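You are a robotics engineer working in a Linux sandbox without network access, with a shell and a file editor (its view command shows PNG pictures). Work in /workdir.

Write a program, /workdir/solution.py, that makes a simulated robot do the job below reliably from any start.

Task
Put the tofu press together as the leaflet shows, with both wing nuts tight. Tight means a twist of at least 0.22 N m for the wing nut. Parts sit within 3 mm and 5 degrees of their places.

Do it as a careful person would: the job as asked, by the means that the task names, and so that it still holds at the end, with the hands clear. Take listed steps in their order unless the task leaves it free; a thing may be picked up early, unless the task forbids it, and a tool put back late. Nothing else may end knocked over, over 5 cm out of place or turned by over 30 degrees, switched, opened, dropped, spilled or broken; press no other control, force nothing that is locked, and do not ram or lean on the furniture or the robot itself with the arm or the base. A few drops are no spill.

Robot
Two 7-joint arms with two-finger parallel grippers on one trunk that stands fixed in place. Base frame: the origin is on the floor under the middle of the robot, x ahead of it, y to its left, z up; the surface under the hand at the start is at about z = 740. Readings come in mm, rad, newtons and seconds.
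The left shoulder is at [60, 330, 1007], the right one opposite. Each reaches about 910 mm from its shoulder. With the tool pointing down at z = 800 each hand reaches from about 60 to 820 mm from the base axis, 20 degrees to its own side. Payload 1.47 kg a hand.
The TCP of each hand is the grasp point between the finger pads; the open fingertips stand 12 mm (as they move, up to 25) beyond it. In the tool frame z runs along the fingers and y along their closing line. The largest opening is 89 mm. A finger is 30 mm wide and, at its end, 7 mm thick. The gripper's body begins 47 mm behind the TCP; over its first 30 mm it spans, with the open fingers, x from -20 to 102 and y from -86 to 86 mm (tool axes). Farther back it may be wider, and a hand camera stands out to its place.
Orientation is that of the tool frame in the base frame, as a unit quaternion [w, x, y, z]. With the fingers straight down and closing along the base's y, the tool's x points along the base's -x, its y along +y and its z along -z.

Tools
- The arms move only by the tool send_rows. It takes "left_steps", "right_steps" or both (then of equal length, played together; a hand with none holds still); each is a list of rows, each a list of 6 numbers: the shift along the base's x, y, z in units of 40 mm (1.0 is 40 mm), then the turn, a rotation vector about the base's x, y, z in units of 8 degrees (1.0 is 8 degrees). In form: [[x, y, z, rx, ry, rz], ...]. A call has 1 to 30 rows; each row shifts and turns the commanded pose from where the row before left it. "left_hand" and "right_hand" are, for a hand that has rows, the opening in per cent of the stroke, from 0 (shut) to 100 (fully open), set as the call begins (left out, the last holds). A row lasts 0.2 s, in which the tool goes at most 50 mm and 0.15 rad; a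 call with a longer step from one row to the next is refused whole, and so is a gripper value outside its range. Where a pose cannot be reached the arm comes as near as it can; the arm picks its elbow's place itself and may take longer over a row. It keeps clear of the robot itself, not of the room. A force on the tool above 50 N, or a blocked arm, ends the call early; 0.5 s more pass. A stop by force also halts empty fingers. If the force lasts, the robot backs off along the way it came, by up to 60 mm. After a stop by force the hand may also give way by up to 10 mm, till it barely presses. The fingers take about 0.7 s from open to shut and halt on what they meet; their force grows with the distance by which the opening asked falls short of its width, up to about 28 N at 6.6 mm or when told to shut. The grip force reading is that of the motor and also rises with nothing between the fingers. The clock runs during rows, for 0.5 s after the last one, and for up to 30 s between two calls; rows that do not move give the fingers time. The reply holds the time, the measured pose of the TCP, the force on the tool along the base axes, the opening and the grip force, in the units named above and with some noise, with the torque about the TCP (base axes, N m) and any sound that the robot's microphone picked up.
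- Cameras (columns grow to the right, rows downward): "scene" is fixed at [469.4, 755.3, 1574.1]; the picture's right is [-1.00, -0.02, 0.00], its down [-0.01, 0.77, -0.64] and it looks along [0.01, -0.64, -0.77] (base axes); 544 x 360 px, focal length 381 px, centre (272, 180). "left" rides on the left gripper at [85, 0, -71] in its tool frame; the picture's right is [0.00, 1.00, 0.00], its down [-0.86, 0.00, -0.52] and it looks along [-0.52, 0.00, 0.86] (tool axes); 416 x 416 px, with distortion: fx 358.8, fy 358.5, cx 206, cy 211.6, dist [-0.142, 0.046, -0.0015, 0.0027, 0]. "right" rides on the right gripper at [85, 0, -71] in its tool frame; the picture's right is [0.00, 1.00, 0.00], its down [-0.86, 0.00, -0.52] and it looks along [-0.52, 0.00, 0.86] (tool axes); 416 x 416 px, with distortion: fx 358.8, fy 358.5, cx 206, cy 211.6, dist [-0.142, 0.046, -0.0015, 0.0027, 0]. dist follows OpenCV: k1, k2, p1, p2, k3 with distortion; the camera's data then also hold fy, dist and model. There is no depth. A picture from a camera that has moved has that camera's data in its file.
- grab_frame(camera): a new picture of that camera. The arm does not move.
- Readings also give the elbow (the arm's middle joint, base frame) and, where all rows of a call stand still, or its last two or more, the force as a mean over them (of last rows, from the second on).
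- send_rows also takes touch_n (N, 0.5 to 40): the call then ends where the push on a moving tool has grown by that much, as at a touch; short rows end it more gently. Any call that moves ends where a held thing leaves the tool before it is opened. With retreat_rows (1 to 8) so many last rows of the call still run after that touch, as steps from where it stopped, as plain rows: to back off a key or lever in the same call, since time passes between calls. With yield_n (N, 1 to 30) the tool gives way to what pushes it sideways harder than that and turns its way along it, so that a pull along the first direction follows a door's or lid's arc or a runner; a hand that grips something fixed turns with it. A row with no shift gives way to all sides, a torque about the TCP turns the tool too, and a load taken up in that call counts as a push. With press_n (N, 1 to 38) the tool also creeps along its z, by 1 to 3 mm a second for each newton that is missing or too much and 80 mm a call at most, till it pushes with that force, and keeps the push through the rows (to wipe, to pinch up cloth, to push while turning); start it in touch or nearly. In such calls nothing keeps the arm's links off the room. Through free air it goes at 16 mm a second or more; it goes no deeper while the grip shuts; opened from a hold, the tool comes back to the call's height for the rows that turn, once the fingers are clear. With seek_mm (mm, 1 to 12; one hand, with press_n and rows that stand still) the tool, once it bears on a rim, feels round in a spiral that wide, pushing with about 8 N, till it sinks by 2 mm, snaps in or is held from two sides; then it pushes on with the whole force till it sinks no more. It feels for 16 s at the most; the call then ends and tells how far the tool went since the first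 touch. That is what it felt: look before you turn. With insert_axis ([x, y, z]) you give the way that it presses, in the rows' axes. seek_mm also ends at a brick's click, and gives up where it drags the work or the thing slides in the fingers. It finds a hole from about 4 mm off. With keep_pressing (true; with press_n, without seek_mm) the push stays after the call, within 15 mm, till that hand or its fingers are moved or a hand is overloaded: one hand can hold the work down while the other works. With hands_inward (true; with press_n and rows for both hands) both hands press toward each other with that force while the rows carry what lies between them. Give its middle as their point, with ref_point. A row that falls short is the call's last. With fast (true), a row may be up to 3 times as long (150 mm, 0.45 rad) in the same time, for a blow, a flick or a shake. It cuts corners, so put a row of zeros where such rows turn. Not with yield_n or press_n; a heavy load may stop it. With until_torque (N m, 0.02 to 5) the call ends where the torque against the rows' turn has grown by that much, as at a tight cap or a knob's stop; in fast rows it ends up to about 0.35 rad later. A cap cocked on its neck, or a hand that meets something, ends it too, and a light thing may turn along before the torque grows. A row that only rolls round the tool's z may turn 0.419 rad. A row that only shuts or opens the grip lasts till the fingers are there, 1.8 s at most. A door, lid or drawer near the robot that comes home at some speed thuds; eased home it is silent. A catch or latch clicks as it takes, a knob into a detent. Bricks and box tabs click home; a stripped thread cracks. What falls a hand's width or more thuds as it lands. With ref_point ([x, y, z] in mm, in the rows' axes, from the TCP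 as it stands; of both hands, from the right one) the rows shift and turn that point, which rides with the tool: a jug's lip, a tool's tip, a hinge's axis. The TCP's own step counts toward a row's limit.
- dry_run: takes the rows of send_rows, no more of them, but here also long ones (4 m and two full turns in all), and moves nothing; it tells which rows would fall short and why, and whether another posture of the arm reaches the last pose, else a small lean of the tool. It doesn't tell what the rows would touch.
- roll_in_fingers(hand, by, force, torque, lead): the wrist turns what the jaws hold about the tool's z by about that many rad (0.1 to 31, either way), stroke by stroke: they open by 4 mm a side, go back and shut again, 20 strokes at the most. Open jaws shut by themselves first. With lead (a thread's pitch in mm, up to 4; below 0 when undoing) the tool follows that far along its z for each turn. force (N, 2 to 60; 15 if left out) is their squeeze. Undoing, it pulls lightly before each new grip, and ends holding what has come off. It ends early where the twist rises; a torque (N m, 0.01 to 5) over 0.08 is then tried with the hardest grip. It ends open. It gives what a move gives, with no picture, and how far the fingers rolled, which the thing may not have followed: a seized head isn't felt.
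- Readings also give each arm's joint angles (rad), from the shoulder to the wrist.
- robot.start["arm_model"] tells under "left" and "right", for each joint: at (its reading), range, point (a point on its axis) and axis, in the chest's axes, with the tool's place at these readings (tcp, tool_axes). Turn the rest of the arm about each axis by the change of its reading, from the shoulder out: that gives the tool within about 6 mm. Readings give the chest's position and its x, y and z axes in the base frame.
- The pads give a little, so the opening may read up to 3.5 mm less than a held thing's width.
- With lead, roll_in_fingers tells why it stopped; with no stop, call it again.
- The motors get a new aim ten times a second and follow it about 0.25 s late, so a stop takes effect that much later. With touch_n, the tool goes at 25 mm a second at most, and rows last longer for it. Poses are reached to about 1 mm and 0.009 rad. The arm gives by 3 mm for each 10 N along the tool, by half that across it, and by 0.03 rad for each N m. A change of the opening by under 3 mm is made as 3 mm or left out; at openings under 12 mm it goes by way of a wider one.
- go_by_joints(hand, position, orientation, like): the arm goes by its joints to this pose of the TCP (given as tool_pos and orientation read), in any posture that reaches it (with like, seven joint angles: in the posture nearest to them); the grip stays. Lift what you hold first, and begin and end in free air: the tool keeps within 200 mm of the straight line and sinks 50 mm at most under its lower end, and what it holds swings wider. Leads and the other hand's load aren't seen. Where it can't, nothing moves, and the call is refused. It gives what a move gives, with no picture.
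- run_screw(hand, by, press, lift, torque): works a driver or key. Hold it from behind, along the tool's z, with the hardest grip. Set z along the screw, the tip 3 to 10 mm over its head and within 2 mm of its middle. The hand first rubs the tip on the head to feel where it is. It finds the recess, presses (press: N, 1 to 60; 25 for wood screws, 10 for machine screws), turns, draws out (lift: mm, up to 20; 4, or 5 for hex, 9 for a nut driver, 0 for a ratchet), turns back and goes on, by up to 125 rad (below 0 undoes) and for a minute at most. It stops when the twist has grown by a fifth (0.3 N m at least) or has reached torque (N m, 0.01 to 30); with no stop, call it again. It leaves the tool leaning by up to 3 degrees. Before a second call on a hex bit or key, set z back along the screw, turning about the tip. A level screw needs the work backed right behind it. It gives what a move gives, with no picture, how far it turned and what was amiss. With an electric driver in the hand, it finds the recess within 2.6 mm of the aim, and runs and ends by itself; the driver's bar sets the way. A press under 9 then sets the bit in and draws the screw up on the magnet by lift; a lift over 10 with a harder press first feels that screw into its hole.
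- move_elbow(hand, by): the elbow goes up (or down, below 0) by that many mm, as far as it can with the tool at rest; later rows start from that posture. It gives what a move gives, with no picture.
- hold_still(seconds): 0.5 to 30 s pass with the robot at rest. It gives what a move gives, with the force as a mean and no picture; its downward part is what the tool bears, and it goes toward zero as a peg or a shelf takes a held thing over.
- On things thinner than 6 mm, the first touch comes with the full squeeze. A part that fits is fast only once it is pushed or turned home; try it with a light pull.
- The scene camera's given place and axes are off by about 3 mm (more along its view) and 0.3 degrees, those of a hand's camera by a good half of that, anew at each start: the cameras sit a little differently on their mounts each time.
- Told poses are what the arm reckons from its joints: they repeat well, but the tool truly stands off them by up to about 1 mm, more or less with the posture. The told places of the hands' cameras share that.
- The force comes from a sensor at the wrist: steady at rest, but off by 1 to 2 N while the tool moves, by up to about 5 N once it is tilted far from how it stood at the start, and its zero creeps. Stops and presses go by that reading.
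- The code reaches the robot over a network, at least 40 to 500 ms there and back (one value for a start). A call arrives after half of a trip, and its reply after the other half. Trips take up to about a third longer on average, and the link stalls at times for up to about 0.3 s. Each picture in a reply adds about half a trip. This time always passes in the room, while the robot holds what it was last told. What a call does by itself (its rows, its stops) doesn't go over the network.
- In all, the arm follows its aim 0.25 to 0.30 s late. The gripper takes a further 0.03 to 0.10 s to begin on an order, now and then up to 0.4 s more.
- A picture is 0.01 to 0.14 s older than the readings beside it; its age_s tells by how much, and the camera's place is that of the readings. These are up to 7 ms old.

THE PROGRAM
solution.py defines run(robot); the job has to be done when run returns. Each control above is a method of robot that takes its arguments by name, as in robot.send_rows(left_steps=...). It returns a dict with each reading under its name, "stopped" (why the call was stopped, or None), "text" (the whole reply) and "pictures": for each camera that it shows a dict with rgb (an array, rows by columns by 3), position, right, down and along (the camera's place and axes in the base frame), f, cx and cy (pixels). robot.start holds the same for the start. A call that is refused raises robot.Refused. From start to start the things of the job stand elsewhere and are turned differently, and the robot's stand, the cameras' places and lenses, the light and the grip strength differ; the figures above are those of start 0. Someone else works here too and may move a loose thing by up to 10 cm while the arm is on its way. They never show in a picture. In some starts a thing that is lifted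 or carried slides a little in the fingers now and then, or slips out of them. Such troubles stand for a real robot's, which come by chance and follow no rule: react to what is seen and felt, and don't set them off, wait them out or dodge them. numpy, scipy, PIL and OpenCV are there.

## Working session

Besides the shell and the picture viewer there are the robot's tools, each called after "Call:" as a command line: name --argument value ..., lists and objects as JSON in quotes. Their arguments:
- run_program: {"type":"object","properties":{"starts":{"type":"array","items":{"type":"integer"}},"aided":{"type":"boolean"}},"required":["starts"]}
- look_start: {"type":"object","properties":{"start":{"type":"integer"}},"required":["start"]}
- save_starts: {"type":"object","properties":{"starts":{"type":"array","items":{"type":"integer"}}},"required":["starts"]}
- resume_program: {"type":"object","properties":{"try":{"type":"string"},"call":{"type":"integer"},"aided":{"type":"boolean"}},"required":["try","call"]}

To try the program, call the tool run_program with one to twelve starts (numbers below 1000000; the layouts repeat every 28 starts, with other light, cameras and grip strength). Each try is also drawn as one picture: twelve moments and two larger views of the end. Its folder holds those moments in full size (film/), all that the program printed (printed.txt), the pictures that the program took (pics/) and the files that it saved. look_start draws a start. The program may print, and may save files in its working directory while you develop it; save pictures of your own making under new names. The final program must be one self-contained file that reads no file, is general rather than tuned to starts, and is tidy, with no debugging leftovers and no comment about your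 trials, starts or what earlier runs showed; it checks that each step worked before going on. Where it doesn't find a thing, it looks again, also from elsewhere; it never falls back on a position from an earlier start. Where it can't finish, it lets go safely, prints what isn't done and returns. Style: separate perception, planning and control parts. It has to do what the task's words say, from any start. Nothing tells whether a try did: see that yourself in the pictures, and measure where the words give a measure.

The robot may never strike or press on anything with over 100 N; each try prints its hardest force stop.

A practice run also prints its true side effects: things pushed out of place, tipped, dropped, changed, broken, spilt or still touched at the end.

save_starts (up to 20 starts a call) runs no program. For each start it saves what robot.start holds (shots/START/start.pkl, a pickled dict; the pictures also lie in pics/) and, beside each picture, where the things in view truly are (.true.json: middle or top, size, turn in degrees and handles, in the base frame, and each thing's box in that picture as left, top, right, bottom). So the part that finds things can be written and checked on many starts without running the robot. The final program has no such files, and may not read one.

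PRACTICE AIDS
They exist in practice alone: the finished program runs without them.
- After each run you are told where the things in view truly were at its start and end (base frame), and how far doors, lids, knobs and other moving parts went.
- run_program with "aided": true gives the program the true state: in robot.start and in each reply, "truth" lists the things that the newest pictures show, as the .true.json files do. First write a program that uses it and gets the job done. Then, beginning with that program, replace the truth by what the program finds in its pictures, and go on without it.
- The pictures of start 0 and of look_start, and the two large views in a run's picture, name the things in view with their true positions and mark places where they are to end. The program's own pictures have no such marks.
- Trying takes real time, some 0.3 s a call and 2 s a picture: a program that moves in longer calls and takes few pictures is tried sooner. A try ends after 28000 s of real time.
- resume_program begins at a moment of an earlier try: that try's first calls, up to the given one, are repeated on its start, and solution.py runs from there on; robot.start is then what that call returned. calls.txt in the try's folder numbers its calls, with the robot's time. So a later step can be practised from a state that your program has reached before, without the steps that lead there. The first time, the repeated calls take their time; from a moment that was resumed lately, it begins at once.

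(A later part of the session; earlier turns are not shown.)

```bash
cd /workdir && cat src/n_grasp.py
```

```text
class Grip:
    """A way to pinch a part: the tool's pose in the part's frame, at first and once the pads have squared it."""

    def __init__(self, hold, width, cost, skew=0, seats=True, firm=True, grounded=False):
        self.hold, self.width, self.cost, self.skew = hold, width, cost, skew
        self.seats, self.firm, self.grounded = seats, firm, grounded
        pivot = pose((fingertip(width) - 10) * Z)
        self.first = hold @ pivot @ pose(R=turn(X, skew)) @ inv(pivot) if skew else hold


def pinches(axis, width, points, depths, sides=(0,), tilts=range(0, 360, 15), skews=(0,), cost=0.0, seats=True):
    """Grips that close along an axis on a point, which lies some depth up the pads and aside of their middle."""
    grips, ahead = [], -Z if abs(axis[2]) < 0.5 else Y
    for tilt, y in itertools.product(tilts, (axis, -axis)):
        z = turn(axis, tilt) @ ahead
        R = np.array([np.cross(y, z), y, z]).T
        for (point, extra), depth, side, skew in itertools.product(points.items(), depths, sides, skews):
            hold = pose(point - R @ [side, 0, fingertip(width) - depth], R)
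            total = cost + extra + 3 * depths.index(depth) + 0.5 * abs(side) + (8 + 1.5 * abs(skew)) * bool(skew)
            grips.append(Grip(hold, width, total, skew, seats))
    return grips


def both_ways(costs):
    """Points along a part's x, to either side of its middle, with their costs."""
    return {(k * x, y, z): cost for (x, y, z), cost in costs.items() for k in (-1, 1)}


def bar_grips():
    points = both_ways({(55, 0, 0): 0, (25, 0, 0): 2, (75, 0, 0): 4, (92, 0, 0): 8})
    grips = pinches(Y, 30, points, (6, 3), (0, 7, -7), skews=(0, 5, -5, 10, -10))
    for grip in grips:
        sees_a_hole = abs(apply(grip.hold, [85, 0, -71])[0]) > ROD_X + 5
        grip.cost += 0 if sees_a_hole else 25
    return grips + pinches(Z, 18, both_ways({(0, 8, 0): 0, (0, -8, 0): 0, (40, 8, 0): 3, (40, -8, 0): 3}), (6, 3),
                           cost=5, seats=False)


def wall_grips(points, depths, height):
    upright = pinches(Y, 10, both_ways(points), depths, skews=(0, 4, -4, 8, -8))
    return upright + pinches(Z, height, both_ways({(0, 0, 0): 0, (39, 0, 0): 2}), (3.5,), (0, 8, -8), cost=5, seats=False)


MIDDLE = {(0, 0, 0): 0}
GRIPS = {
    PLATE: pinches(Y, 58, both_ways({(0, 0, 0): 0, (25, 0, 0): 4}), (3, 2), (0, 8, -8, 12, -12)),
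    LONG_WALL: wall_grips({(0, 0, 22): 0, (39, 0, 22): 4}, (15, 9), 68),
    SHORT_WALL: wall_grips({(0, 0, 18): 0, (8, 0, 18): 2, (14, 0, 18): 4}, (11, 7, 3), 52),
    LID: pinches(Y, 20, {(0, 0, 27): 0}, (9, 5), (0, 7, -7)) + pinches(X, 35, {(0, 0, 27): 3}, (9, 5), (0, 7, -7))
    + pinches(Y, 58, {(0, 0, -31): 8}, (4,), seats=False) + pinches(X, 66, {(0, 0, -31): 8}, (4,), seats=False),
    BAR: bar_grips(),
    WASHER: [grip for yaw in range(0, 180, 15)
             for grip in pinches(turn(Z, yaw) @ X, 24.5, MIDDLE, (3, 5, 2), (0, 5, -5, 9, -9), range(0, 360, 18))]
    + pinches(Z, 8, MIDDLE, (-2, -5), (0, 6, -6, 10, -10), cost=5, seats=False),
    NUT: pinches(Y, 15.5, {(0, 0, -5): 0}, (4,), tilts=(0,))
    + pinches(X, 42, {(0, 0, 6): 0}, (5, 4, 3), (0, 3, -3, 6, -6, 9, -9), range(0, 360, 10), seats=False)
    + pinches(Y, 15.5, {(0, 0, -5): 6}, (5, 3), (0, 6, -6), seats=False)
    + pinches(Z, 22, {(0, 0, 0): 10}, (5, 3), (0, 4, -4), seats=False),
}
SELF_RIGHTING = {NUT: 24, WASHER: 45, BAR: 40, LID: 18, PLATE: 20}   # the lean from which a part falls into place
STAND_OFF = 55.0
WINDING = 115.0   # how far a wrist rolls either way without the elbow having to give
MEETING = np.array([450.0, 0.0, 920.0])   # about where both hands reach well
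BY_THE_HUB = pose((fingertip(15.5) - 6) * Z, turn(Z, -8) @ DOWN)   # the tool in the frame of a nut that it turns


def rough_grips(part):
    """Pinches from above on whatever a small part offers as it lies; it may turn in them."""
    if not part.kind.small:
        return []
    grips, points = [], apply(part.pose, part.kind.shape.edge)
    for yaw, pitch, side, depth in itertools.product(range(0, 360, 15), (0, 20, -20), (0, 6, -6, 11, -11),
                                                     (8, 5, 2, -2)):
        frame = pose(part.pose[:3, 3], yawed(yaw, pitch)) @ pose([side, 0, depth])
        local = apply(inv(frame), points)
        local = local[(np.abs(local[:, 0]) < 13) & (local[:, 2] < -1.5)]
        if len(local) > 0.15 * len(points):
            low, high = local[:, 1].min(), local[:, 1].max()
            ends = [local[np.abs(local[:, 1] - y) < 0.7][:, ::2] for y in (low, high)]
            askew = np.degrees(np.arctan2(np.linalg.norm(ends[0][:, None] - ends[1], axis=2).min(), high - low))
            margin = min(np.minimum(15 - np.abs(end[:, 0]), -end[:, 1]).max() for end in ends)
            tool = frame @ pose([0, (low + high) / 2, -fingertip(high - low)])
            cost = 10 + 0.4 * askew + 3 * max(0, 5 - margin) + 0.3 * abs(side) + 0.5 * (8 - depth)
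            grips.append(Grip(inv(part.pose) @ tool, 2 * np.ceil((high - low) / 2), cost, seats=False, firm=False))
    return grips


def tip_grips(part):
    """Level pinches on both wing tips of a nut on its side, with a corner of each pad down on the ground."""
    if part.kind is not NUT or abs(part.pose[2, 2]) > 0.25:
        return []
    across = unit(part.pose[:3, 0] * [1, 1, 0])
    toward = np.cross(across, Z) * np.sign(np.cross(across, Z) @ part.pose[:3, 2])
    grips, ground = [], apply(part.pose, NUT.shape.edge)[:, 2].min()
    for lean, y, height in itertools.product(np.radians(range(15, 46, 5)), (across, -across), (0.7, 1.4, 2.1)):
        z = -np.cos(lean) * Z - np.sin(lean) * toward
        R = np.array([np.cross(y, z), y, z]).T
        corner = np.r_[apply(part.pose, (13 - 9.5 * lean) * Z)[:2], ground + height]
        tool = pose(corner - R @ [15.5 * np.sign(R[:, 0] @ toward), 0, fingertip(41)], R)
        grips.append(Grip(inv(part.pose) @ tool, 41, 2 * height + 50 * max(0, lean - 0.45), seats=False, grounded=True))
    return grips


class Plan:
    """Which arm takes a part how (from the other's hand, if there is a giver), and where it brings it from how far above."""

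    def __init__(self, cost, arm, grip, opening, giver=None):
        self.cost, self.arm, self.grip, self.opening, self.giver = cost, arm, grip, opening, giver
        self.goal = self.rise = self.seat = None

    def leading_to(self, goal, cost, rise=None):
        plan = copy.copy(self)
        plan.goal, plan.cost, plan.rise = goal, cost, rise
        return plan


def lean_cost(tools):
    lean = np.degrees(np.arccos(np.clip(-tools[..., 2, 2], -1, 1)))
    return np.where(lean < 68, 0.14 * lean + 0.3 * np.maximum(lean - 40, 0), np.inf)


def tightness(obstacles, tools, widths, moves):
    """The cost of little room for the hand at tool poses and after some moves; below it 2 mm less will do."""
    room = np.zeros(len(tools))
    for width in np.unique(widths):
        i = np.flatnonzero(widths == width)
        room[i] = 8.0
        for move in moves:
            i = i[room[i] >= 2.4]
            if len(i):
                room[i] = np.minimum(room[i], obstacles.clearance(hand_shape(width), pose(2 * Z) @ move(tools[i]), 8.0))
    return np.where(room >= 2.4, 1.2 * (8 - room), np.inf)


def drawn_back(*distances):
    return [lambda tools, d=d: backed(tools, d) for d in distances]


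def lifted(*heights):
    return [lambda tools, h=h: pose(h * Z) @ tools for h in heights]


def cheapest(costs, count):
    order = np.argsort(costs)[:count]
    return order[np.isfinite(costs[order])]


def pick_plans(part, grips, arms, obstacles):
    """The ways in which the arms can take a part as it lies, the best first."""
    tools = part.pose @ np.array([grip.first for grip in grips])
    costs = np.array([grip.cost for grip in grips]) + lean_cost(tools)
    costs[~np.any([arm.kinematics.may_reach(tools) for arm in arms], 0)] = np.inf
    order = cheapest(costs, 3000)
    grips, tools, costs = [grips[i] for i in order], tools[order], costs[order]
    widths, itself = np.array([grip.width for grip in grips]), Solids([(part.kind.shape, part.pose)])
    best, openings = np.full(len(grips), np.inf), widths.copy()
    for spare, extra in ((14, 0), (8, 3)):
        wide = np.minimum(widths + spare, STROKE)
        cost = extra + tightness(obstacles[None], tools, wide, drawn_back(0, 15, 35, STAND_OFF))
        cost += tightness(itself, pose(-2 * Z) @ tools, wide, drawn_back(0)) * 0.01
        openings, best = np.where(cost < best, wide, openings), np.minimum(cost, best)
    costs = costs + best + 0.01 * tightness(obstacles[None], tools, widths + 1, drawn_back(0) + lifted(12))
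    plans = []
    for arm in arms:
        order = cheapest(np.where(arm.kinematics.may_reach(tools), costs, np.inf), 700)
        if len(order):
            ends = backed(tools[order], STAND_OFF)
            effort = np.max([strain(arm.kinematics, T, obstacles[arm])
                             for T in (tools[order], ends, pose(20 * Z) @ tools[order])], 0)
            effort[obstacles[arm].clearance(body_shape(), ends, 5.0) < 4] = np.inf
            plans += [Plan(costs[i] + e + part.blame(arm, grips[i]), arm, grips[i], openings[i])
                      for i, e in zip(order, effort) if np.isfinite(e)]
    return sorted(plans, key=lambda plan: plan.cost)


def best_plan(picks, goals_of, obstacles, rises):
    """The cheapest pick together with a goal, from goals_of(grip), at which the hand can let go."""
    best, pairs = None, []
    for n, pick in enumerate(picks):
        if best is None or pick.cost < best.cost:
            pairs += [(pick, goal, extra) for goal, extra in goals_of(pick.grip)]
        if len(pairs) < 300 and n + 1 < len(picks):
            continue
        for arm in dict.fromkeys(pick.arm for pick, _, _ in pairs):
            mine = [pair for pair in pairs if pair[0].arm is arm]
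            tools = np.array([goal @ pick.grip.hold for pick, goal, _ in mine])
            costs = np.array([pick.cost + extra for pick, _, extra in mine]) + lean_cost(tools)
            widths = np.array([pick.grip.width + 10 for pick, _, _ in mine])
            i = np.flatnonzero((costs < (best.cost if best else np.inf)) & arm.kinematics.may_reach(tools))
            room = tightness(obstacles[arm], tools[i], widths[i], drawn_back(0, 20, 45) + lifted(10, 25, rises[0]))
            i, room = i[np.isfinite(room)], room[np.isfinite(room)]
            if len(i):
                low, *high = (strain(arm.kinematics, pose(h * Z) @ tools[i], obstacles[arm]) for h in (0, *rises))
                totals = costs[i] + room + np.maximum(low, high) + 5 * np.arange(len(rises))[:, None]
                level, k = np.unravel_index(np.argmin(totals), totals.shape)
                if totals[level, k] < (best.cost if best else np.inf):
                    pick, goal, _ = mine[i[k]]
                    best = pick.leading_to(goal, totals[level, k], rises[level])
        pairs = []
    return best


def meeting_attitude(giver, second, yaw=0, tilt=0):
    """A part's pose, round the origin, at which two hands that hold it both come from above and from their own sides."""
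    a, b = giver.grip.hold[:3, 2], second.hold[:3, 2]
    across, down, inward = unit(a - b), unit(a + b), -np.sign(giver.arm.home[1, 3]) * Y
    R = np.array([np.cross(inward, -Z), inward, -Z]).T @ np.array([np.cross(across, down), across, down])
    return pose(R=turn(Z, yaw) @ turn(X, tilt) @ R) @ pose(-(giver.grip.hold + second.hold)[:3, 3] / 2)


def meeting_strain(giver, taker, seconds, poses, obstacles):
    """How awkward it is for both arms to hold a part at these poses, the taker by these holds."""
    return sum(np.maximum(*(strain(arm.kinematics, backed(tools, back), obstacles) for back in (0, STAND_OFF)))
               for arm, tools in ((giver.arm, poses @ giver.grip.hold), (taker, poses @ seconds)))


def passing_plans(part, arms, obstacles):
    """The ways in which a hand can get a part, by a grip that seats it, from the other hand; the best first."""
    square = [grip for grip in GRIPS[part.kind] if not grip.skew]
    seconds = [grip for grip in square if grip.seats and abs(grip.hold[2, 2]) > 0.7 and np.isfinite(
        min(lean_cost(pose(R=S) @ grip.hold) for S in part.kind.symmetry))]
    seconds = sorted(seconds, key=lambda grip: grip.cost - 5 * abs(grip.hold[2, 2]))[:120]
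    holds, widths = np.array([grip.hold for grip in seconds]), np.array([grip.width + 14 for grip in seconds])
    picks, plans = pick_plans(part, square, arms, obstacles), []
    for giving, taker in (arms, arms[::-1]):
        pairs = []
        for giver in [pick for pick in picks if pick.arm is giving][:40]:
            hand = Solids([(hand_shape(giver.grip.width + 10), backed(giver.grip.hold, back)) for back in (0, 45)])
            apart = np.degrees(np.arccos(np.clip(holds[:, :3, 2] @ giver.grip.hold[:3, 2], -1, 1)))
            room = np.where((apart > 50) & (apart < 135), 0.05 * np.abs(apart - 90), np.inf)
            for i in np.flatnonzero(np.isfinite(room)):
                clear = hand.clearance(hand_shape(widths[i]), [holds[i], backed(holds[i], 40)], 25.0).min()
                if clear > 6:
                    pairs.append((giver.cost + seconds[i].cost + room[i] + 0.6 * (25 - clear), giver, i))
        for i in {pair[2] for pair in pairs}:
            options = sorted((pair for pair in pairs if pair[2] == i), key=lambda pair: pair[0])[:4]
            for cost, giver, _ in options:
                poses = np.array([shifted(meeting_attitude(giver, seconds[i], yaw), MEETING) for yaw in (0, 30, -30)])
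                cost += meeting_strain(giver, taker, holds[i], poses, Solids([])).min()
                if np.isfinite(cost):
                    plans.append(Plan(cost + part.blame(taker, seconds[i]), taker, seconds[i], widths[i], giver))
    return sorted(plans, key=lambda plan: plan.cost)


def plan_meeting(scene, part, plan, obstacles):
    """Complete a plan with the place where the hands meet: low, and rather not over the press."""
    giver, second = plan.giver, plan.grip.hold
    poses = np.array([shifted(meeting_attitude(giver, plan.grip, yaw, tilt), MEETING + shift)
                      for yaw in (0, 30, -30) for tilt in (0, 20, -20)
                      for shift in itertools.product((-80, 0, 80), (-180, -90, 0, 90, 180), (-70, -20, 40))])
    costs = meeting_strain(giver, plan.arm, second, poses, obstacles) + 0.04 * (poses[:, 2, 3] - scene.table_z)
    costs += 0.05 * np.maximum(0, 230 - np.linalg.norm(poses[:, :2, 3] - scene.base[:2, 3], axis=1))
    both = Shape().add(part.kind.shape).add(hand_shape(giver.opening), giver.grip.hold)
    for back in (0, STAND_OFF):
        both.add(hand_shape(plan.opening), backed(second, back))
    for i in cheapest(costs, len(costs)):
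        if obstacles.clearance(both, [poses[i]])[0] > 25:
            plan.giver = giver.leading_to(poses[i], costs[i])
            return plan
    return None


def plan_seating(scene, part, picks, obstacles):
    """The best of some picks that puts a part on a free seat; a washer may slide down the last bit by itself."""
    kind, seats = part.kind, scene.free_seats(part.kind)
    goals = [(raised(scene.base @ seat.pose, above) @ pose(R=turn(Z, yaw) @ S), above * (kind is WASHER))
             for seat in seats for yaw in (range(0, 360, 20) if kind.small else (0,))
             for S in kind.symmetry[::2 if kind.small else 1] for above in {WASHER: (0, 7), NUT: (7,)}.get(kind, (0,))]
    plan = best_plan(picks, lambda grip: [(T, cost) for T, cost in goals if T[2] @ grip.hold[:, 2] < -0.37], obstacles,
                     (seats[0].entry + 45, seats[0].entry + 22))
    if plan:
        plan.seat = min(seats, key=lambda seat: gap(scene.base @ seat.pose, plan.goal)[0])
        plan.goal = pose((scene.base @ plan.seat.pose)[:3, 3], plan.goal[:3, :3])
        if kind is NUT:
            winding = plan.arm.kinematics.winding([plan.goal @ plan.grip.hold])[0]
            plan.goal = plan.goal @ pose(R=turn(Z, winding + WINDING - 20))
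    return plan


def plan_turning(nut, arms, obstacles):
    """The arm that turns a nut best, and its pose on the nut with room for a long stroke."""
    tools, options = np.array([nut @ pose(R=turn(Z, yaw)) @ BY_THE_HUB for yaw in (0, 180)]), []
    for arm in arms:
        windings = arm.kinematics.winding(tools)
        k = np.argmin(np.abs(windings + 40))
        halfway = tools[k] @ pose(R=turn(Z, -windings[k]))
        options.append((strain(arm.kinematics, [halfway, backed(halfway, 25)], obstacles).max(), arm, tools[k]))
    cost, arm, tool = min(options, key=lambda option: option[0])
    if not np.isfinite(cost):
        raise Trouble("no hand can reach the wing nut")
    return arm, tool


def free_places(scene, part, arms):
    """Level poses on the mat where a part has room round it and is handy for its seat, each with a cost."""
    kind, obstacles = part.kind, Solids(scene.things([part]) + scene.walls)
    seat = (scene.base @ scene.free_seats(kind)[0].pose)[:2, 3]
    shoulder = min((arm.kinematics.shoulder[:2] for arm in arms), key=lambda at: np.linalg.norm(at - seat))
    grid = itertools.product(np.arange(-390, 391, 30), np.arange(-135, 136, 15))
    spots = apply(scene.mat, [(x, y, -kind.corners[:, 2].min()) for x, y in grid])
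    poses = np.array([pose(p, turn(Z, yaw)) for p in spots for yaw in ((0,) if kind.small else range(0, 180, 30))])
    reach = np.abs(kind.corners).max(0)
    if kind.small:
        reach[:2] = kind.radius
    footprint = Shape().box(-reach, reach)
    corners = (inv(scene.mat) @ poses)[:, :2] @ np.c_[footprint.corners()[0], np.ones(8)].T
    poses = poses[(np.abs(corners).max(2) < np.subtract(MAT_HALF, 25 if kind.small else 0)).all(1)]
    room = obstacles.clearance(footprint, poses, 70.0)
    costs = np.where(room < 12, np.inf, 0.45 * (70 - room)) + 0.05 * np.maximum(np.abs(poses[:, 0, 3] - 490) - 70, 0)
    costs += 0.01 * np.linalg.norm(poses[:, :3, 3] - part.pose[:3, 3], axis=1)
    costs += 0.2 * np.maximum(np.linalg.norm(poses[:, :2, 3] - shoulder, axis=1) - 600, 0)
    best = best_apart(poses[:, :3, 3], poses[:, :3, :3], -costs, 70, 20, 6 if kind.small else 12)
    turns = range(0, 360, 30) if kind.small else (0, 180)
    return [(poses[i] @ pose(R=turn(Z, yaw)), costs[i]) for i in best if np.isfinite(costs[i]) for yaw in turns]


@functools.lru_cache(None)
def hand_corners(width):
    return np.vstack([hand_shape(width + spare).corners().reshape(-1, 3) for spare in (0, 10)])


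def lowest_pose(kind, grip, attitude):
    """A part in this attitude over a free place, as low as it and the hand can go; and how far it then falls."""
    rest = -(kind.corners @ attitude[2]).min()
    height = max(rest, 1.0 - apply(pose(R=attitude) @ grip.hold, hand_corners(grip.width))[:, 2].min())
    return pose((height + kind.corners[:, 2].min()) * Z, attitude), height - rest


def upright_attitudes(part, grip):
    """Attitudes from which a part falls upright, leaning so as to bring the hand more above it; with costs."""
    for S in part.kind.symmetry[::2]:
        fingers = S @ grip.hold[:3, 2]
        for lean in np.linspace(0, SELF_RIGHTING.get(part.kind, 0), 4):
            if lean == 0 or lean < angle(fingers, -Z):
                yield turn(np.cross(fingers, -Z) + 1e-9 * X, lean) @ S, 0.25 * lean


def lying_attitudes(part, grip):
    """A part's attitude levelled on its nearest side, and as it is; with costs."""
    R = part.pose[:3, :3]
    up = R[:, np.argmax(np.abs(R[2]))]
    options = [(swing(up * np.sign(up[2]), Z) @ R, 0), (R, 6)]
    return [(turn(Z, -heading(A)) @ A, cost) for A, cost in options[not grip.firm:]]


def resting_goals(scene, part, attitudes, arms):
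    """A function that gives for a grip the poses, with costs, in which it can set a part down in the open."""
    places = free_places(scene, part, arms)

    @functools.lru_cache(None)
    def goals_of(grip):
        options = []
        for attitude, cost in attitudes(part, grip):
            T, fall = lowest_pose(part.kind, grip, attitude)
            lean = lean_cost(T @ grip.hold)
            if fall < 5 and np.isfinite(lean):
                options.append((cost + 2 * fall + lean, cost + 2 * fall, T))
        if not options:
            return []
        _, cost, T = min(options, key=lambda option: option[0])
        return [(place @ T, cost + extra) for place, extra in places]

    return goals_of


def plan_setting_down(scene, part, grips, attitudes, arms, obstacles):
    """How to take a part with one of these grips and set it down in the open in one of these attitudes."""
    goals_of = resting_goals(scene, part, attitudes, arms)
    grips = [grip for grip in grips if np.isfinite(lean_cost(part.pose @ grip.first)) and goals_of(grip)]
    return best_plan(pick_plans(part, grips, arms, obstacles)[:120], goals_of, obstacles, (40,)) if grips else None


def plan_putting_back(scene, arm, obstacles):
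    """Where an arm can set down what it holds."""
    part, grip = arm.held, Grip(inv(arm.in_hand), round(arm.held_width), 0)
    for attitudes in (upright_attitudes, lying_attitudes):
        plan = best_plan([Plan(0, arm, grip, None)], resting_goals(scene, part, attitudes, [arm]), {arm: obstacles}, (40,))
        if plan:
            return plan
    raise Trouble(f"there is no place for the {part.kind.name}")


def plan_next(scene, kind, arms, obstacles_without):
    """The next part of a kind to take, and where to: to its seat, else to stand upright, else into the open."""
    obstacles = {part: obstacles_without(part) for part in scene.loose(kind)}

    def straight(part):
        picks = pick_plans(part, [grip for grip in GRIPS[kind] if grip.seats], arms, obstacles[part])
        return plan_seating(scene, part, picks, obstacles[part])

    def righted(part):
        return plan_setting_down(scene, part, GRIPS[kind] + tip_grips(part), upright_attitudes, arms, obstacles[part])

    def passed(part):
        picks = passing_plans(part, arms, obstacles[part])
        plan = (plan_seating(scene, part, picks, obstacles[part])
                or best_plan(picks, resting_goals(scene, part, upright_attitudes, arms), obstacles[part], (40,)))
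        return plan and plan_meeting(scene, part, plan, obstacles[part][None])

    def moved(part):
        return plan_setting_down(scene, part, GRIPS[kind] + rough_grips(part), lying_attitudes, arms, obstacles[part])

    def options(planner, parts):
        return [(plan, part) for part in parts for plan in [planner(part)] if plan]

    found = options(straight, obstacles)
    if all(plan.cost > 50 for plan, _ in found):
        found += options(righted, [part for part in obstacles if not found or abs(part.pose[2, 2]) < 0.97])
    if all(plan.cost > 60 for plan, _ in found) and not kind.small:
        found += options(passed, [part for part in obstacles if part.pose[2, 2] < 0.9])
    found = found or options(moved, obstacles)
    if not found:
        raise Trouble(f"there is no way to take the {kind.name}")
    return min(found, key=lambda option: option[0].cost + 15 * (option[0].seat is None))
```

```bash
cd /workdir && cat src/r_job.py
```

```text
class Insertion:
    """Brings the part that an arm holds from above its seat into it, by sight and by feel."""

    def __init__(self, plan, mover, observer):
        self.arm, self.seat, self.rise = plan.arm, plan.seat, plan.rise
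        self.mover, self.observer, self.scene = mover, observer, mover.scene
        self.on_base = inv(self.scene.base) @ plan.goal

    @property
    def place(self):
        return self.scene.base @ self.on_base

    def tool_at(self, height, aside=(0, 0)):
        return shifted(self.place, [*aside, height]) @ inv(self.arm.in_hand)

    def left(self):
        """How far the part still is above where it belongs."""
        self.arm.check_hold()
        return (self.arm.tool @ self.arm.in_hand - self.place)[2, 3]

    def ends(self):
        """Points near both ends of the part, in the tool frame."""
        return apply(self.arm.in_hand, 0.8 * np.outer((1, -1), X) * self.seat.kind.corners[:, 0].max())

    def line_up(self):
        """Bring the part close above its seat, with the other arm's camera watching from the side."""
        arm, low = self.arm, self.seat.entry + 8
        self.mover.travel(arm, self.tool_at(self.rise))
        self.mover.stand_by(arm.other, [self.tool_at(low), self.tool_at(0), backed(self.tool_at(0), 45)])
        for look in range(4):
            slid = self.observer.align(arm)
            if self.scene.obstacles().clearance(hand_shape(arm.width), [self.tool_at(self.depth() + 5)])[0] < 0:
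                raise Trouble(f"the {self.seat.kind.name} has slid too far in the fingers")
            if look and slid < 3:
                return
            if slid > 8:
                arm.settle(self.tool_at(self.rise), 2)
            arm.settle(self.tool_at(low), 1.5)

    def depth(self):
        """How low to aim: past the seat, but short of it with a washer, since a push would tip the bar."""
        if self.seat.kind is not WASHER:
            return -3
        fingers = apply(self.tool_at(0), finger_shape(self.arm.width).corners())
        return 1.5 + max(0, self.place[2, 3] - 4 - fingers[..., 2].min())

    def lower(self, spiral):
        """Go straight down, at a few spots close together and then feeling round; tells whether the part went in."""
        arm, seat = self.arm, self.seat
        for aside in ((0, 0), (0, 0), (0.8, 0), (-0.8, 0), (0, 0.8), (0, -0.8)):
            arm.settle(self.tool_at(seat.entry + 2, aside), 0.35, self.ends(), 5)
            arm.feel((self.depth() - self.left()) * Z, 4, 2)
            trace('   left', self.left(), offset(arm.tool @ arm.in_hand, self.place) * RD)  #DEV
            if self.left() < max(seat.entry - 5, seat.inside):
                break
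        if self.left() > seat.inside and spiral:
            arm.send([STILL] * 3, press_n=9, seek_mm=spiral, insert_axis=[0, 0, -1])
            trace('   sought', self.left(), offset(arm.tool @ arm.in_hand, self.place) * RD, arm.read('ft_force'))  #DEV
            arm.feel(1.5 * Z, 30)
            return self.left() < seat.inside + 1.5
        return self.left() < seat.inside

    def slide_in(self):
        """Stand a long wall just beside its groove and slide it over; if one end hangs on, draw it after the other."""
        arm, place = self.arm, self.place
        inward = place[:3, 1] * np.sign((self.scene.base[:3, 3] - place[:3, 3]) @ place[:3, 1])
        arm.settle(self.tool_at(self.seat.entry + 2, -1.2 * inward[:2]), 0.6, self.ends())
        force, torque = arm.wrench()

        def push(shift, press):
            arm.send([np.r_[shift, 0, 0, 0], STILL, STILL], press_n=press, insert_axis=[0, 0, -1])
            trace('      push', *[v @ np.array([place[:3, 0], inward, Z]).T for v in ((arm.tool @ arm.in_hand - place)[:3, 3], logm((arm.tool @ arm.in_hand @ inv(place))[:3, :3]) * 57.3, arm.wrench()[0] - force, 10 * (arm.wrench()[1] - torque))])  #DEV

        arm.feel((GROOVE_DEPTH - self.left()) * Z, 3, 2)
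        push(0 * Z, 6)
        for _ in range(12):
            if abs(self.left() - GROOVE_DEPTH - 1) > 2.4 or (arm.tool @ arm.in_hand - place)[:3, 3] @ inward > 2.5:
                break
            push(0.9 * inward, 6)
        low_end, before = np.cross(inward, Z) * np.sign((arm.wrench()[1] - torque) @ inward), GROOVE_DEPTH
        for _ in range(12):
            if not 1.2 < self.left() < GROOVE_DEPTH - 1:
                break
            load, sunk, before = (arm.wrench()[0] - force) * [1, 1, 0], before - self.left(), self.left()
            if sunk > 0.7 or load @ low_end < -5.5:
                push(0.4 * load, 10)
            else:
                push(0.4 * (load @ inward + 1) * inward + low_end, 6)
        return self.left() < self.seat.inside

    def start_thread(self):
        """Turn a nut that bears on its rod; tells whether the thread then holds it against a light pull."""
        arm = self.arm
        self.mover.park(arm.other)
        arm.roll(WINDING - arm.winding, 10, press_n=4, until_torque=0.25)
        trace('   turned', self.left(), arm.read('ft_force'), arm.twist())  #DEV
        arm.send([np.r_[1.2 * Z, 0, 0, 0], STILL])
        holds = arm.feel(5 * Z, 3.5, 0.7)
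        trace('   pulled', holds, self.left(), arm.read('ft_force'))  #DEV
        return holds and arm.holds()

    def attempt(self, spiral):
        """Tells whether the part has gone in."""
        self.line_up()
        if self.seat.kind is LONG_WALL:
            return self.slide_in()
        return self.lower(spiral) and (self.seat.kind is not NUT or self.start_thread())


class Handler:
    """Takes parts, passes them from hand to hand, puts them on their seats and sets them down."""

    def __init__(self, mover, observer):
        self.mover, self.observer, self.scene = mover, observer, mover.scene

    def grasp(self, part, plan):
        """Go the last bit to a part and close the fingers on it."""
        arm, grip, name = plan.arm, plan.grip, part.kind.name
        tool = part.pose @ grip.first
        touched = not arm.settle(backed(tool, 38)) or arm.creep(offset(backed(tool, 38), tool), 5, 4)
        trace('   at part', offset(arm.tool, tool) * RD, touched)  #DEV
        if touched and gap(arm.tool, tool)[0] > 3:
            raise Trouble(f"the fingers met something short of the {name}")
        if touched:
            arm.feel(-1.0 * tool[:3, 2], 30)
        if grip.grounded:
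            arm.grip(grip.width + 7)
            if arm.probe(-4.2 * Z, 0.8):
                arm.feel(1.0 * Z, 30)
        miss = apply(inv(arm.tool), tool[:3, 3]) * [1, 0, 1]
        arm.grip(0)
        trace('   gripped', arm.width, grip.width, arm.read('ft_force'))  #DEV
        if not (-4 < arm.width - grip.width < 3 if grip.firm else arm.width > 1.5):
            raise Trouble(f"the fingers closed to {arm.width:.0f} mm on the {name}")
        arm.held, arm.in_hand, arm.held_width, part.held = part, shifted(inv(grip.hold), miss), arm.width, True

    def pick(self, part, plan):
        arm = plan.arm
        part.failed.append((arm, plan.grip.hold))
        self.mover.travel(arm, backed(part.pose @ plan.grip.first, STAND_OFF), width=plan.opening)
        self.observer.confirm(part, arm)
        part.inspected = False
        self.grasp(part, plan)
        stuck = arm.feel(20 * Z, 7, 4)
        arm.check_hold()
        if stuck:
            self.let_go(arm)
            raise Trouble(f"the {part.kind.name} does not come up")
        inject(self, arm)  #DEV

    def pass_over(self, part, plan):
        """Hold a part out with one hand and take it with the other."""
        giver, taker = plan.giver.arm, plan.arm
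        self.mover.travel(giver, plan.giver.goal @ inv(giver.in_hand))
        self.observer.check_grasp(giver, [giver.look()])
        giver.settle(plan.giver.goal @ inv(giver.in_hand), 2)
        part.failed.append((taker, plan.grip.hold))
        self.mover.travel(taker, backed(plan.giver.goal @ plan.grip.hold, STAND_OFF), True, plan.opening)
        self.observer.confirm_held(giver, taker)
        self.grasp(part, plan)
        self.let_go(giver)
        part.held = True
        taker.check_hold()

    def let_go(self, arm, spare=10):
        """Open the fingers a little and draw them off the part."""
        part, arm.held = arm.held, None
        part.pose, part.held = arm.tool @ arm.in_hand, False
        arm.grip(arm.held_width + spare)
        arm.feel(-45 * arm.tool[:3, 2], 12, 5)

    def seat(self, plan):
        arm, part, insertion = plan.arm, plan.arm.held, Insertion(plan, self.mover, self.observer)
        for spiral in (0, 0, 2, 3.5):
            if insertion.attempt(spiral):
                break
            self.withdraw(arm)
        else:
            raise Trouble(f"the {part.kind.name} does not go in")
        self.let_go(arm)
        if part.kind is not NUT:
            part.pose = insertion.place
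        if not self.observer.is_seated(part, plan.seat, arm):
            raise Trouble(f"the {part.kind.name} is not on its seat")

    def set_down(self, plan):
        arm, part = plan.arm, plan.arm.held
        self.mover.travel(arm, raised(plan.goal, plan.rise) @ inv(arm.in_hand))
        if arm.feel(-(plan.rise + 8) * Z, 4):
            arm.feel(0.7 * Z, 30)
        self.let_go(arm, 10 if plan.grip.firm else max(10, 52 - arm.held_width))
        self.observer.relocate(part)

    def withdraw(self, arm):
        """Draw the hand out into the open: upward with a part, else back along the fingers."""
        for _ in range(5):
            if self.mover.obstacles(arm, beside=True).clearance(arm.shape(), [arm.tool])[0] > 12:
                return
            arm.feel(18 * (Z if arm.held else -arm.tool[:3, 2]), 20, 5)

    def recover(self):
        """Free the hands after a step that went wrong, and find what they have lost."""
        lost = []
        for arm in self.mover.arms:
            arm.send([STILL] * 3)
            if arm.held and not arm.holds():
                lost.append((arm.held, arm.tool[:3, 3]))
                arm.held = None
            if not arm.held:
                if arm.read("finger_force") > 5 and arm.width > 1.5:
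                    arm.grip(arm.width + 10)
                self.withdraw(arm)
        for arm in self.mover.arms:
            if arm.held:
                self.withdraw(arm)
                self.set_down(plan_putting_back(self.scene, arm, self.mover.obstacles(arm)))
        for part, spot in lost:
            if part.held:
                self.observer.relocate(part, spot)
        if self.observer.press_in_doubt:
            self.observer.find_press()


class Screwer:
    """Turns a nut with the pads on its hub and along its wings, half a turn at a stroke."""

    TIGHT, OPENING = 0.33, 54   # N m, with room to spare over the 0.22 asked for; mm

    def __init__(self, mover, observer):
        self.mover, self.observer, self.scene = mover, observer, mover.scene

    def approach(self, nut):
        arm, tool = plan_turning(nut.pose, self.mover.arms, self.scene.obstacles([nut]))
        hold = inv(nut.pose) @ tool
        self.mover.travel(arm, backed(tool, 25), width=self.OPENING)
        if not self.observer.is_seated(nut, nut.seat, arm):
            raise Trouble("the wing nut is not on its rod")
        self.mover.travel(arm, backed(nut.pose @ hold, 25), width=self.OPENING)
        if not arm.settle(nut.pose @ hold, 0.4, tries=6):
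            raise Trouble("the fingers met something at the wing nut")
        return arm

    def snug(self, arm, zero):
        """Go on in small steps; gives how far they went and whether the nut is tight."""
        for steps in range(1, 16):
            arm.roll(2, 3)
            trace('      twist', arm.twist() - zero)  #DEV
            if arm.twist() - zero > self.TIGHT:
                return 2 * steps, True
        return 2 * steps, False

    def turn(self, nut, degrees, per_row):
        """Turn a nut down by so much, or until it is tight; gives how far it went and whether it is."""
        arm, done, tight = self.approach(nut), 0, False
        while done < degrees - 1 and not tight:
            if arm.winding > WINDING - 63:
                arm.roll(-180, 20)
            zero = arm.twist()
            arm.grip(0)
            if not 12 < arm.width < 22:
                raise Trouble("the fingers missed the hub of the wing nut")
            went, stopped = arm.roll(min(180, degrees - done, WINDING - arm.winding), per_row, until_torque=0.16)
            more, tight = self.snug(arm, zero) if stopped else (0, False)
            trace('   stroke', went, stopped, more, tight, arm.read('ft_force'), arm.twist(), arm.width)  #DEV
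            done, sunk = done + went + more, THREAD_PITCH * (went + more) / 360
            nut.on_base = raised(nut.on_base, -sunk) @ pose(R=turn(Z, -went - more))
            arm.send([np.r_[-sunk * Z, 0, 0, 0], STILL, STILL], self.OPENING)
        self.scene.move_base(self.scene.base)
        arm.feel(25 * Z, 12, 5)
        return done, tight


# ======================================================================================
# The job.
# ======================================================================================
class Job:
    ATTEMPTS = 10

    def __init__(self, robot):
        self.scene = Scene()
        self.mover = Mover(robot, self.scene)
        self.observer = Observer(self.mover)
        self.handler = Handler(self.mover, self.observer)
        self.screwer = Screwer(self.mover, self.observer)
        self.tight = False

    def persist(self, step, *arguments):
        """Repeat a step until it tells that it is done, getting out of trouble in between."""
        troubled = False
        for _ in range(self.ATTEMPTS):
            try:
                if troubled:
                    self.handler.recover()
                troubled = False
                checkpoint(self)  #DEV
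                if step(*arguments):
                    return
            except Exception as trouble:
                print(f"Trying again: {trouble}.")
                trace('TROUBLE', trouble if isinstance(trouble, Trouble) else __import__('traceback').format_exc())  #DEV
                troubled = True
        raise Trouble("a step failed again and again")

    def bring(self, kind):
        """Bring a part of this kind to a seat, or at least nearer to it."""
        if not self.scene.loose(kind):
            self.observer.hunt(kind)
        for part in self.scene.loose(kind):
            if kind.small and not part.inspected:
                self.observer.inspect(part)
        plan, part = plan_next(self.scene, kind, self.mover.arms, self.mover.obstacles_without)
        trace(kind.name, 'SEAT' if plan.seat else 'DOWN', plan.arm.side, 'cost', plan.cost, part.pose[:3, 3], 'tilt', angle(part.pose[:3, 2], Z), 'lean', angle((part.pose @ plan.grip.first)[:3, 2], -Z), angle((plan.goal @ plan.grip.hold)[:3, 2], -Z), 'w', plan.grip.width, 'skew', plan.grip.skew, 'firm', plan.grip.firm, 'to', plan.goal[:3, 3], angle(plan.goal[:3, 2], Z))  #DEV
        self.handler.pick(part, plan.giver or plan)
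        if plan.giver:
            trace('   PASS at', plan.giver.goal[:3, 3], 'giver cost', plan.giver.cost, 'leans', angle((plan.giver.goal @ plan.giver.grip.hold)[:3, 2], -Z), angle((plan.giver.goal @ plan.grip.hold)[:3, 2], -Z))  #DEV
            self.handler.pass_over(part, plan)
        if plan.seat:
            self.handler.seat(plan)
        else:
            self.handler.set_down(plan)
        return bool(plan.seat)

    def run_down(self, nut):
        """Spin a nut down to just above its washer; further alone, it would tip the bar."""
        above = nut.on_base[2, 3] - nut.seat.pose[2, 3] - 1.2
        if above > 0.3:
            self.screwer.turn(nut, 360 * above / THREAD_PITCH, 20)
        nut.run_down = True
        return True

    def tighten(self):
        """Tighten the nuts by turns, until one is found still tight after the other was made so."""
        other_tight = False
        for nut in self.scene.seated(NUT)[::-1] * 12:
            turned, tight = self.screwer.turn(nut, 180, 5)
            self.tight, other_tight = tight and other_tight and turned < 40, tight
            if self.tight:
                break
        return self.tight

    def advance(self):
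        """Take the next step that the state of the press calls for; tells whether it got done."""
        for nut in self.scene.seated(NUT):
            if not nut.run_down:
                return self.run_down(nut)
        for seat in SEATS:
            if seat in self.scene.free_seats(seat.kind):
                return self.bring(seat.kind)
        return self.tighten()

    def do(self):
        self.persist(self.observer.survey)
        for _ in range(2 * len(SEATS)):
            if not self.tight:
                self.persist(self.advance)
        for part in self.observer.misplaced():
            print(f"Not done: a {part.kind.name} seems to be off its place.")

    def leave(self):
        """Let go of everything and take the hands out of the way."""
        for step in [self.handler.recover] + [functools.partial(self.mover.park, arm) for arm in self.mover.arms]:
            try:
                step()
            except Exception as trouble:
                print(f"While leaving: {trouble}.")

    def undone(self):
        empty = [seat.kind.name for seat in SEATS if seat in self.scene.free_seats(seat.kind)]
        return [f"a {name} is not in place" for name in empty] + ["the wing nuts are not tight"] * (not self.tight)


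def run(robot):
    job = Job(robot)
    restore(job)  #DEV
    try:
        job.do()
    except Trouble as trouble:
        print(f"Giving up: {trouble}.")
    job.leave()
    print("Not done: " + "; ".join(job.undone()) + "." if job.undone() else "The press is together and tight.")
```

```bash
cd /workdir && cat src/p_control.py src/m_plan.py
```

```text
# ======================================================================================
# Control: the two arms.
# ======================================================================================
ROW_UNITS = np.r_[[40.0] * 3, [np.radians(8)] * 3]
STILL = np.zeros(6)


class Link:
    """The robot and its latest readings."""

    def __init__(self, robot):
        self.robot, self.readings = robot, dict(robot.start)

    def call(self, control, **arguments):
        try:
            reply = getattr(self.robot, control)(**arguments)
        except self.robot.Refused as refusal:
            raise Trouble(f"{control} was refused: {refusal}")
        record(self, control, arguments, reply)  #DEV
        if "left_tool_pos" in reply:
            self.readings = reply
        return reply


class Arm:
    """One arm with its gripper and camera."""

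    def __init__(self, link, side):
        self.link, self.side = link, side
        self.kinematics = Kinematics(link.robot.start, side)
        self.lens = Lens(link.robot.start["pictures"][side], self.tool)
        outward = np.sign(self.kinematics.shoulder[1])
        self.home = pose([440, 490 * outward, 1015], yawed(180 + 30 * outward))
        self.other = self.held = self.in_hand = self.held_width = None

    def read(self, name):
        return self.link.readings[f"{self.side}_{name}"]

    @property
    def tool(self):
        w, x, y, z = self.read("orientation")
        return pose(self.read("tool_pos"), Rotation.from_quat([x, y, z, w]).as_matrix())

    @property
    def joints(self):
        return np.array(self.read("joint angles"), float)

    @property
    def width(self):
        return float(self.read("gripper_width"))

    @property
    def winding(self):
        return np.degrees(self.kinematics.sense * self.joints[6])

    @property
    def parked(self):
        return gap(self.tool, self.home)[0] < 20

    def shape(self):
        """The hand and what it holds, in the tool frame."""
        shape = hand_shape(self.width)
        return shape.add(self.held.kind.shape, self.in_hand) if self.held else shape

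    def send(self, steps, width=None, **options):
        """Play steps (mm and rad) as rows; gives the reason why they were stopped, if they were."""
        rows = [(step / ROW_UNITS).tolist() for step in steps]
        if width is not None:
            options[f"{self.side}_hand"] = float(np.clip(100 * width / STROKE, 0, 100))
        for first in range(0, len(rows), 30):
            stopped = self.link.call("send_rows", **{f"{self.side}_steps": rows[first:first + 30]}, **options)["stopped"]
            if stopped:
                return stopped
        return None

    def steps_through(self, waypoints):
        steps, at, q = [], self.tool, self.joints
        for waypoint in waypoints:
            poses = [at] + self.kinematics.path(q, at, waypoint)
            steps += [offset(a, b) for a, b in zip(poses, poses[1:])] + [STILL]
            at, q = waypoint, self.kinematics.solve([waypoint])[0][0] if len(waypoints) > 1 else q
        return steps

    def move(self, *waypoints, width=None):
        """Go through free air along straight lines, coming down the last bit by feel, and check the arrival."""
        goal, steps = waypoints[-1], self.steps_through(waypoints)
        to_go = np.cumsum([np.linalg.norm(step[:3]) for step in steps[::-1]])[::-1]
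        free = np.sum(to_go[1:] > 25) if steps[-2][2] < -1 and goal[2, 3] < 930 else len(steps)
        stopped = self.send(steps[:free], width) or self.send(steps[free:], width, touch_n=10)
        distance, spin = gap(self.tool, goal)
        self.check_hold()
        if stopped or distance > 8 or spin > 4:
            raise Trouble(f"the {self.side} hand was stopped {distance:.0f} mm and {spin:.0f} degrees from its aim")

    def creep(self, step, force, stride=5.0):
        """Make a small step slowly, or stop where the push has grown by this force; tells whether it has."""
        rows = int(max(np.linalg.norm(step[:3]) / stride, np.linalg.norm(step[3:]) / 0.04)) + 1
        return bool(self.send([step / rows] * rows + [STILL], touch_n=force))

    def settle(self, goal, within=0.8, points=np.zeros((1, 3)), tries=4):
        """Creep up on a near pose until these points of the tool frame are in place; tells whether the way was free."""
        for attempt in range(tries):
            miss = (apply(goal, points) - apply(self.tool, points)) * [1, 1, 0.4]
            if np.linalg.norm(miss, axis=1).max() < within and gap(self.tool, goal)[1] < 0.7:
                break
            if self.creep(offset(self.tool, goal) * (0.6 if attempt else 1), 6):
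                return False
        return True

    def roll(self, degrees, per_row, **options):
        """Turn about the vertical, clockwise from above; gives how far it went and whether it was stopped."""
        rows, before = int(abs(degrees) / per_row) + 1, self.winding
        stopped = self.send([np.r_[0, 0, 0, -np.radians(degrees / rows) * Z]] * rows + [STILL], **options)
        return (self.winding - before if stopped else degrees), bool(stopped)

    def natural(self):
        """The posture with the elbow up for the tool's pose, and whether the arm has strayed far from it."""
        q = self.kinematics.solve([self.tool])[0][0]
        elbows = self.kinematics.forward(np.array([q, self.joints]))[1][:, 3]
        return q, abs(self.joints[2]) > 1.4 or np.linalg.norm(elbows[0] - elbows[1]) > 120

    def straighten(self):
        """Bring the arm back to its natural posture if it can, the tool staying where it is."""
        with contextlib.suppress(Trouble):
            self.link.call("move_elbow", hand=self.side, by=200)
        with contextlib.suppress(Trouble):
            self.link.call("go_by_joints", hand=self.side, position=self.read("tool_pos"),
                           orientation=self.read("orientation"), like=self.natural()[0].tolist())

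    def wrench(self):
        return np.array(self.read("ft_force")), np.array(self.read("ft_torque"))

    def twist(self):
        return self.read("ft_torque")[2]

    def feel(self, shift, force, stride=3.0):
        return self.creep(np.r_[shift, 0, 0, 0], force, stride)

    def probe(self, shift, force, step=0.7):
        """Go by tiny steps until the push against them, read at rest, has grown by this force; tells whether it has."""
        way = unit(shift)
        self.send([STILL] * 2)
        zero = way @ self.read("ft_force")
        for _ in range(round(np.linalg.norm(shift) / step)):
            self.send([np.r_[step * way, 0, 0, 0], STILL, STILL])
            if zero - way @ self.read("ft_force") > force:
                return True
        return False

    def holds(self):
        """Whether the opening still is that of the grip that was taken."""
        return self.held is not None and abs(self.width - self.held_width) < 3.5

    def check_hold(self):
        if self.held and not self.holds():
            raise Trouble(f"the {self.held.kind.name} has slipped out")

    def grip(self, width):
        self.send([STILL] * 3, width)

    def look(self):
        picture = self.link.call("grab_frame", camera=self.side)["pictures"][self.side]
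        return View(self.lens, picture, self.tool, self.width, [(hand_shape(self.other.width), self.other.tool)])

    def look_both(self):
        """This arm's view and, if the other one stands by, that one's too."""
        return [self.look()] + ([] if self.other.parked else [self.other.look()])


class Mover:
    """Takes one arm at a time about the scene, the other one keeping out of its way."""

    def __init__(self, robot, scene):
        self.link, self.scene = Link(robot), scene
        self.arms = [Arm(self.link, side) for side in ("left", "right")]
        for arm, other in (self.arms, self.arms[::-1]):
            arm.other, foot = other, pose(arm.kinematics.shoulder)
            scene.walls.append((Shape().box([-90, -90, -300], [80, 90, 0]), foot))

    def obstacles(self, arm, without=(), beside=False):
        """What the arm must keep clear of, with the other hand parked or, beside it, where it is."""
        other = arm.other
        hand = Shape().add(other.shape(), grow=15), other.tool if beside else other.home
        return self.scene.obstacles(without, [hand] + [other.kinematics.forearm(other.joints)] * beside)

    def obstacles_without(self, part):
        """For each arm, and under None for both, what is in the way of taking a part."""
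        return {None: self.scene.obstacles([part]), **{arm: self.obstacles(arm, [part]) for arm in self.arms}}

    def park(self, arm):
        if not arm.parked:
            self.go(arm, arm.home, True)
        if abs(arm.joints[2]) > 0.9 or arm.natural()[1]:
            arm.straighten()

    def travel(self, arm, goal, beside=False, width=None):
        if not beside:
            self.park(arm.other)
        if gap(arm.tool, goal)[0] > 60 and arm.natural()[1]:
            self.park(arm)
        self.go(arm, goal, beside, width)

    def go(self, arm, goal, beside, width=None):
        shape = arm.shape() if width is None else arm.shape().add(finger_shape(width))
        arm.move(*route(arm, goal, self.obstacles(arm, beside=beside), shape), width=width)

    def reach_any(self, options, beside=False):
        """Take an open hand to the cheapest of some (cost, arm, pose) that it gets to; gives its arm, if any."""
        for _, arm, tool in sorted(options, key=lambda option: option[0]):
            try:
                self.travel(arm, tool, beside, STROKE)
                return arm
            except Trouble as trouble:
                print(f"Trying another viewpoint: {trouble}.")
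        return None

    def view(self, target, distance, arms=None, earlier=(), probes=None):
        """Take a picture of the target, from another side than the earlier views."""
        eyes = [view.eye for view in earlier]
        arm = self.reach_any([(cost + 4 * arm.parked, arm, tool) for arm in arms or self.arms
                              for cost, tool in viewpoints(arm, target, distance, self.obstacles(arm), eyes, probes)[:3]])
        if arm:
            return arm.look()
        if distance > 420:
            raise Trouble("no viewpoint can be reached")
        nearer = target + 25 * unit((np.array([400, 0, 0]) - target) * [1, 1, 0])
        return self.view(nearer, distance + 35, arms, earlier, probes)

    def stand_by(self, arm, way):
        """Post an arm to watch what the other one holds, out of the way of these poses of that one's tool."""
        options = side_viewpoints(arm, arm.other, way, self.scene)[:5]
        if not self.reach_any([(cost, arm, tool) for cost, tool in options], True):
            self.park(arm)


class Trouble(Exception):
    """A step did not work out."""


def yawed(yaw, pitch=0.0):
    """The hand pointing down; at yaw 0 its camera is on the robot's side."""
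    return turn(Z, yaw) @ turn(Y, pitch) @ DOWN


def backed(T, by):
    """A tool pose (or several) drawn back along its fingers."""
    return T @ pose(-by * Z)


def strain(kinematics, tools, obstacles):
    """How awkward each tool pose is for an arm; infinite where it cannot be taken."""
    q, spare = kinematics.solve(tools)
    joints = kinematics.forward(q)[1]
    links = np.stack([joints[:, 3], (joints[:, 3] + joints[:, 4]) / 2, joints[:, 4]], 1)
    room = obstacles.distance(links, 100).min(1)
    roll = np.abs(q[:, 6])
    cost = 25 * np.maximum(roll - 1.9, 0) + 0.15 * np.maximum(50 - spare, 0) + 0.01 * np.maximum(250 - spare, 0)
    cost += 20 * np.clip(0.35 - q[:, 5], 0, 0.7) + 10 * np.maximum(np.abs(q[:, 4]) - 1.3, 0)
    elbow_behind = kinematics.shoulder[0] - joints[:, 3, 0]
    cost += 0.3 * np.maximum(elbow_behind - 20, 0)
    fine = (spare > 4) & (roll < 2.75) & (room > 75) & (elbow_behind < 115) & (np.abs(q[:, 2]) < 1.1)
    return np.where(fine, cost, np.inf)


def viewpoints(arm, target, distance, obstacles, eyes=(), probes=None, screens=None, pitches=(-12, 3, 18), apart=45):
    """Tool poses from which the arm's camera sees the target past the screens, and apart from these eyes; best first."""
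    camera = arm.lens.mount
    tools = np.array([pose(target, yawed(yaw, pitch)) @ pose(-camera[:3, 3] - distance * camera[:3, 2])
                      for yaw in range(0, 360, 20) for pitch in pitches])
    places = (tools @ camera)[:, :3, 3]
    cost = strain(arm.kinematics, tools, obstacles)
    cost[obstacles.clearance(hand_shape(STROKE), tools) < 20] = np.inf
    probes = np.array([target + 10 * Z]) if probes is None else probes
    for i in np.flatnonzero(np.isfinite(cost)):
        shift, spin = gap(arm.tool, tools[i])
        cost[i] += 0.01 * shift + 0.03 * spin + 40 * (screens or obstacles).hides(probes, places[i], 0, 3).mean()
        cost[i] += sum(0.6 * max(0, apart - angle(places[i] - target, eye - target)) for eye in eyes)
    return [(cost[i], tools[i]) for i in np.argsort(cost) if np.isfinite(cost[i])]


def side_viewpoints(arm, holder, way, scene):
    """Poses from which an arm sees what the other holds across that one's line of sight, and out of its way."""
    kind, at = holder.held.kind, holder.tool @ holder.in_hand
    swept = [(Shape().add(holder.shape(), grow=10), tool) for tool in [holder.tool, *way]]
    obstacles = scene.obstacles(more=swept + [holder.kinematics.forearm(holder.joints)])
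    screens = scene.obstacles(more=[(hand_shape(holder.width), holder.tool)])
    probes, eye = apply(at, kind.shape.edge[::5]), (holder.tool @ holder.lens.mount)[:3, 3]

    def square_on(tool):
        return 0 if kind.small else 14 * np.cos(2 * np.radians(heading(tool) - heading(at))) ** 2

    options = [(cost + 0.08 * further + square_on(tool), tool) for further in (0, 35, 70, 115) for cost, tool in
               viewpoints(arm, at[:3, 3] - 25 * Z, 235 + 0.35 * kind.radius + further, obstacles, [eye], probes, screens,
                          (-44, -33, -22), 60)]
    return sorted(options, key=lambda option: option[0])


def route(arm, goal, obstacles, shape, margin=14.0):
    """Waypoints that take a shape in the arm's tool frame to the goal, clear of the obstacles."""
    start, kinematics = arm.tool, arm.kinematics
    ends = obstacles.clearance(shape, [start, goal])

    def within_reach(T):
        for _ in range(12):
            if kinematics.solve([T])[1][0] > 5:
                break
            T = shifted(T, 12 * unit((kinematics.shoulder - T[:3, 3] + 247 * T[:3, 2]) * [1, 1, 0]))
        return T

    def room(a, b, q):
        return obstacles.clearance(shape, kinematics.path(q, a, b, 12, 0.06, 0.06)).min()

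    distance, spin = gap(start, goal)
    if room(start, goal, arm.joints) >= (min(margin, ends.min() - 1) if distance < 60 and spin < 20 else margin):
        return [goal]
    lowest = max(start[2, 3], goal[2, 3])
    for aside, height in itertools.product((0, 0.35, 0.7), lowest + np.array([0, 25, 50, 80, 115, 150, 200])):
        up, over = (within_reach(shifted(T, [0, aside * (arm.home[1, 3] - T[1, 3]), height - T[2, 3]]))
                    for T in (start, goal))
        leaving, arriving = np.minimum(margin if aside else 2, ends - 0.7)
        if (room(start, up, arm.joints) >= leaving and room(up, over, arm.joints) >= margin
                and room(over, goal, kinematics.solve([over])[0][0]) >= arriving):
            return [up, over, goal]
    if margin > 5:
        return route(arm, goal, obstacles, shape, 5)
    raise Trouble("no free way for the hand")
```

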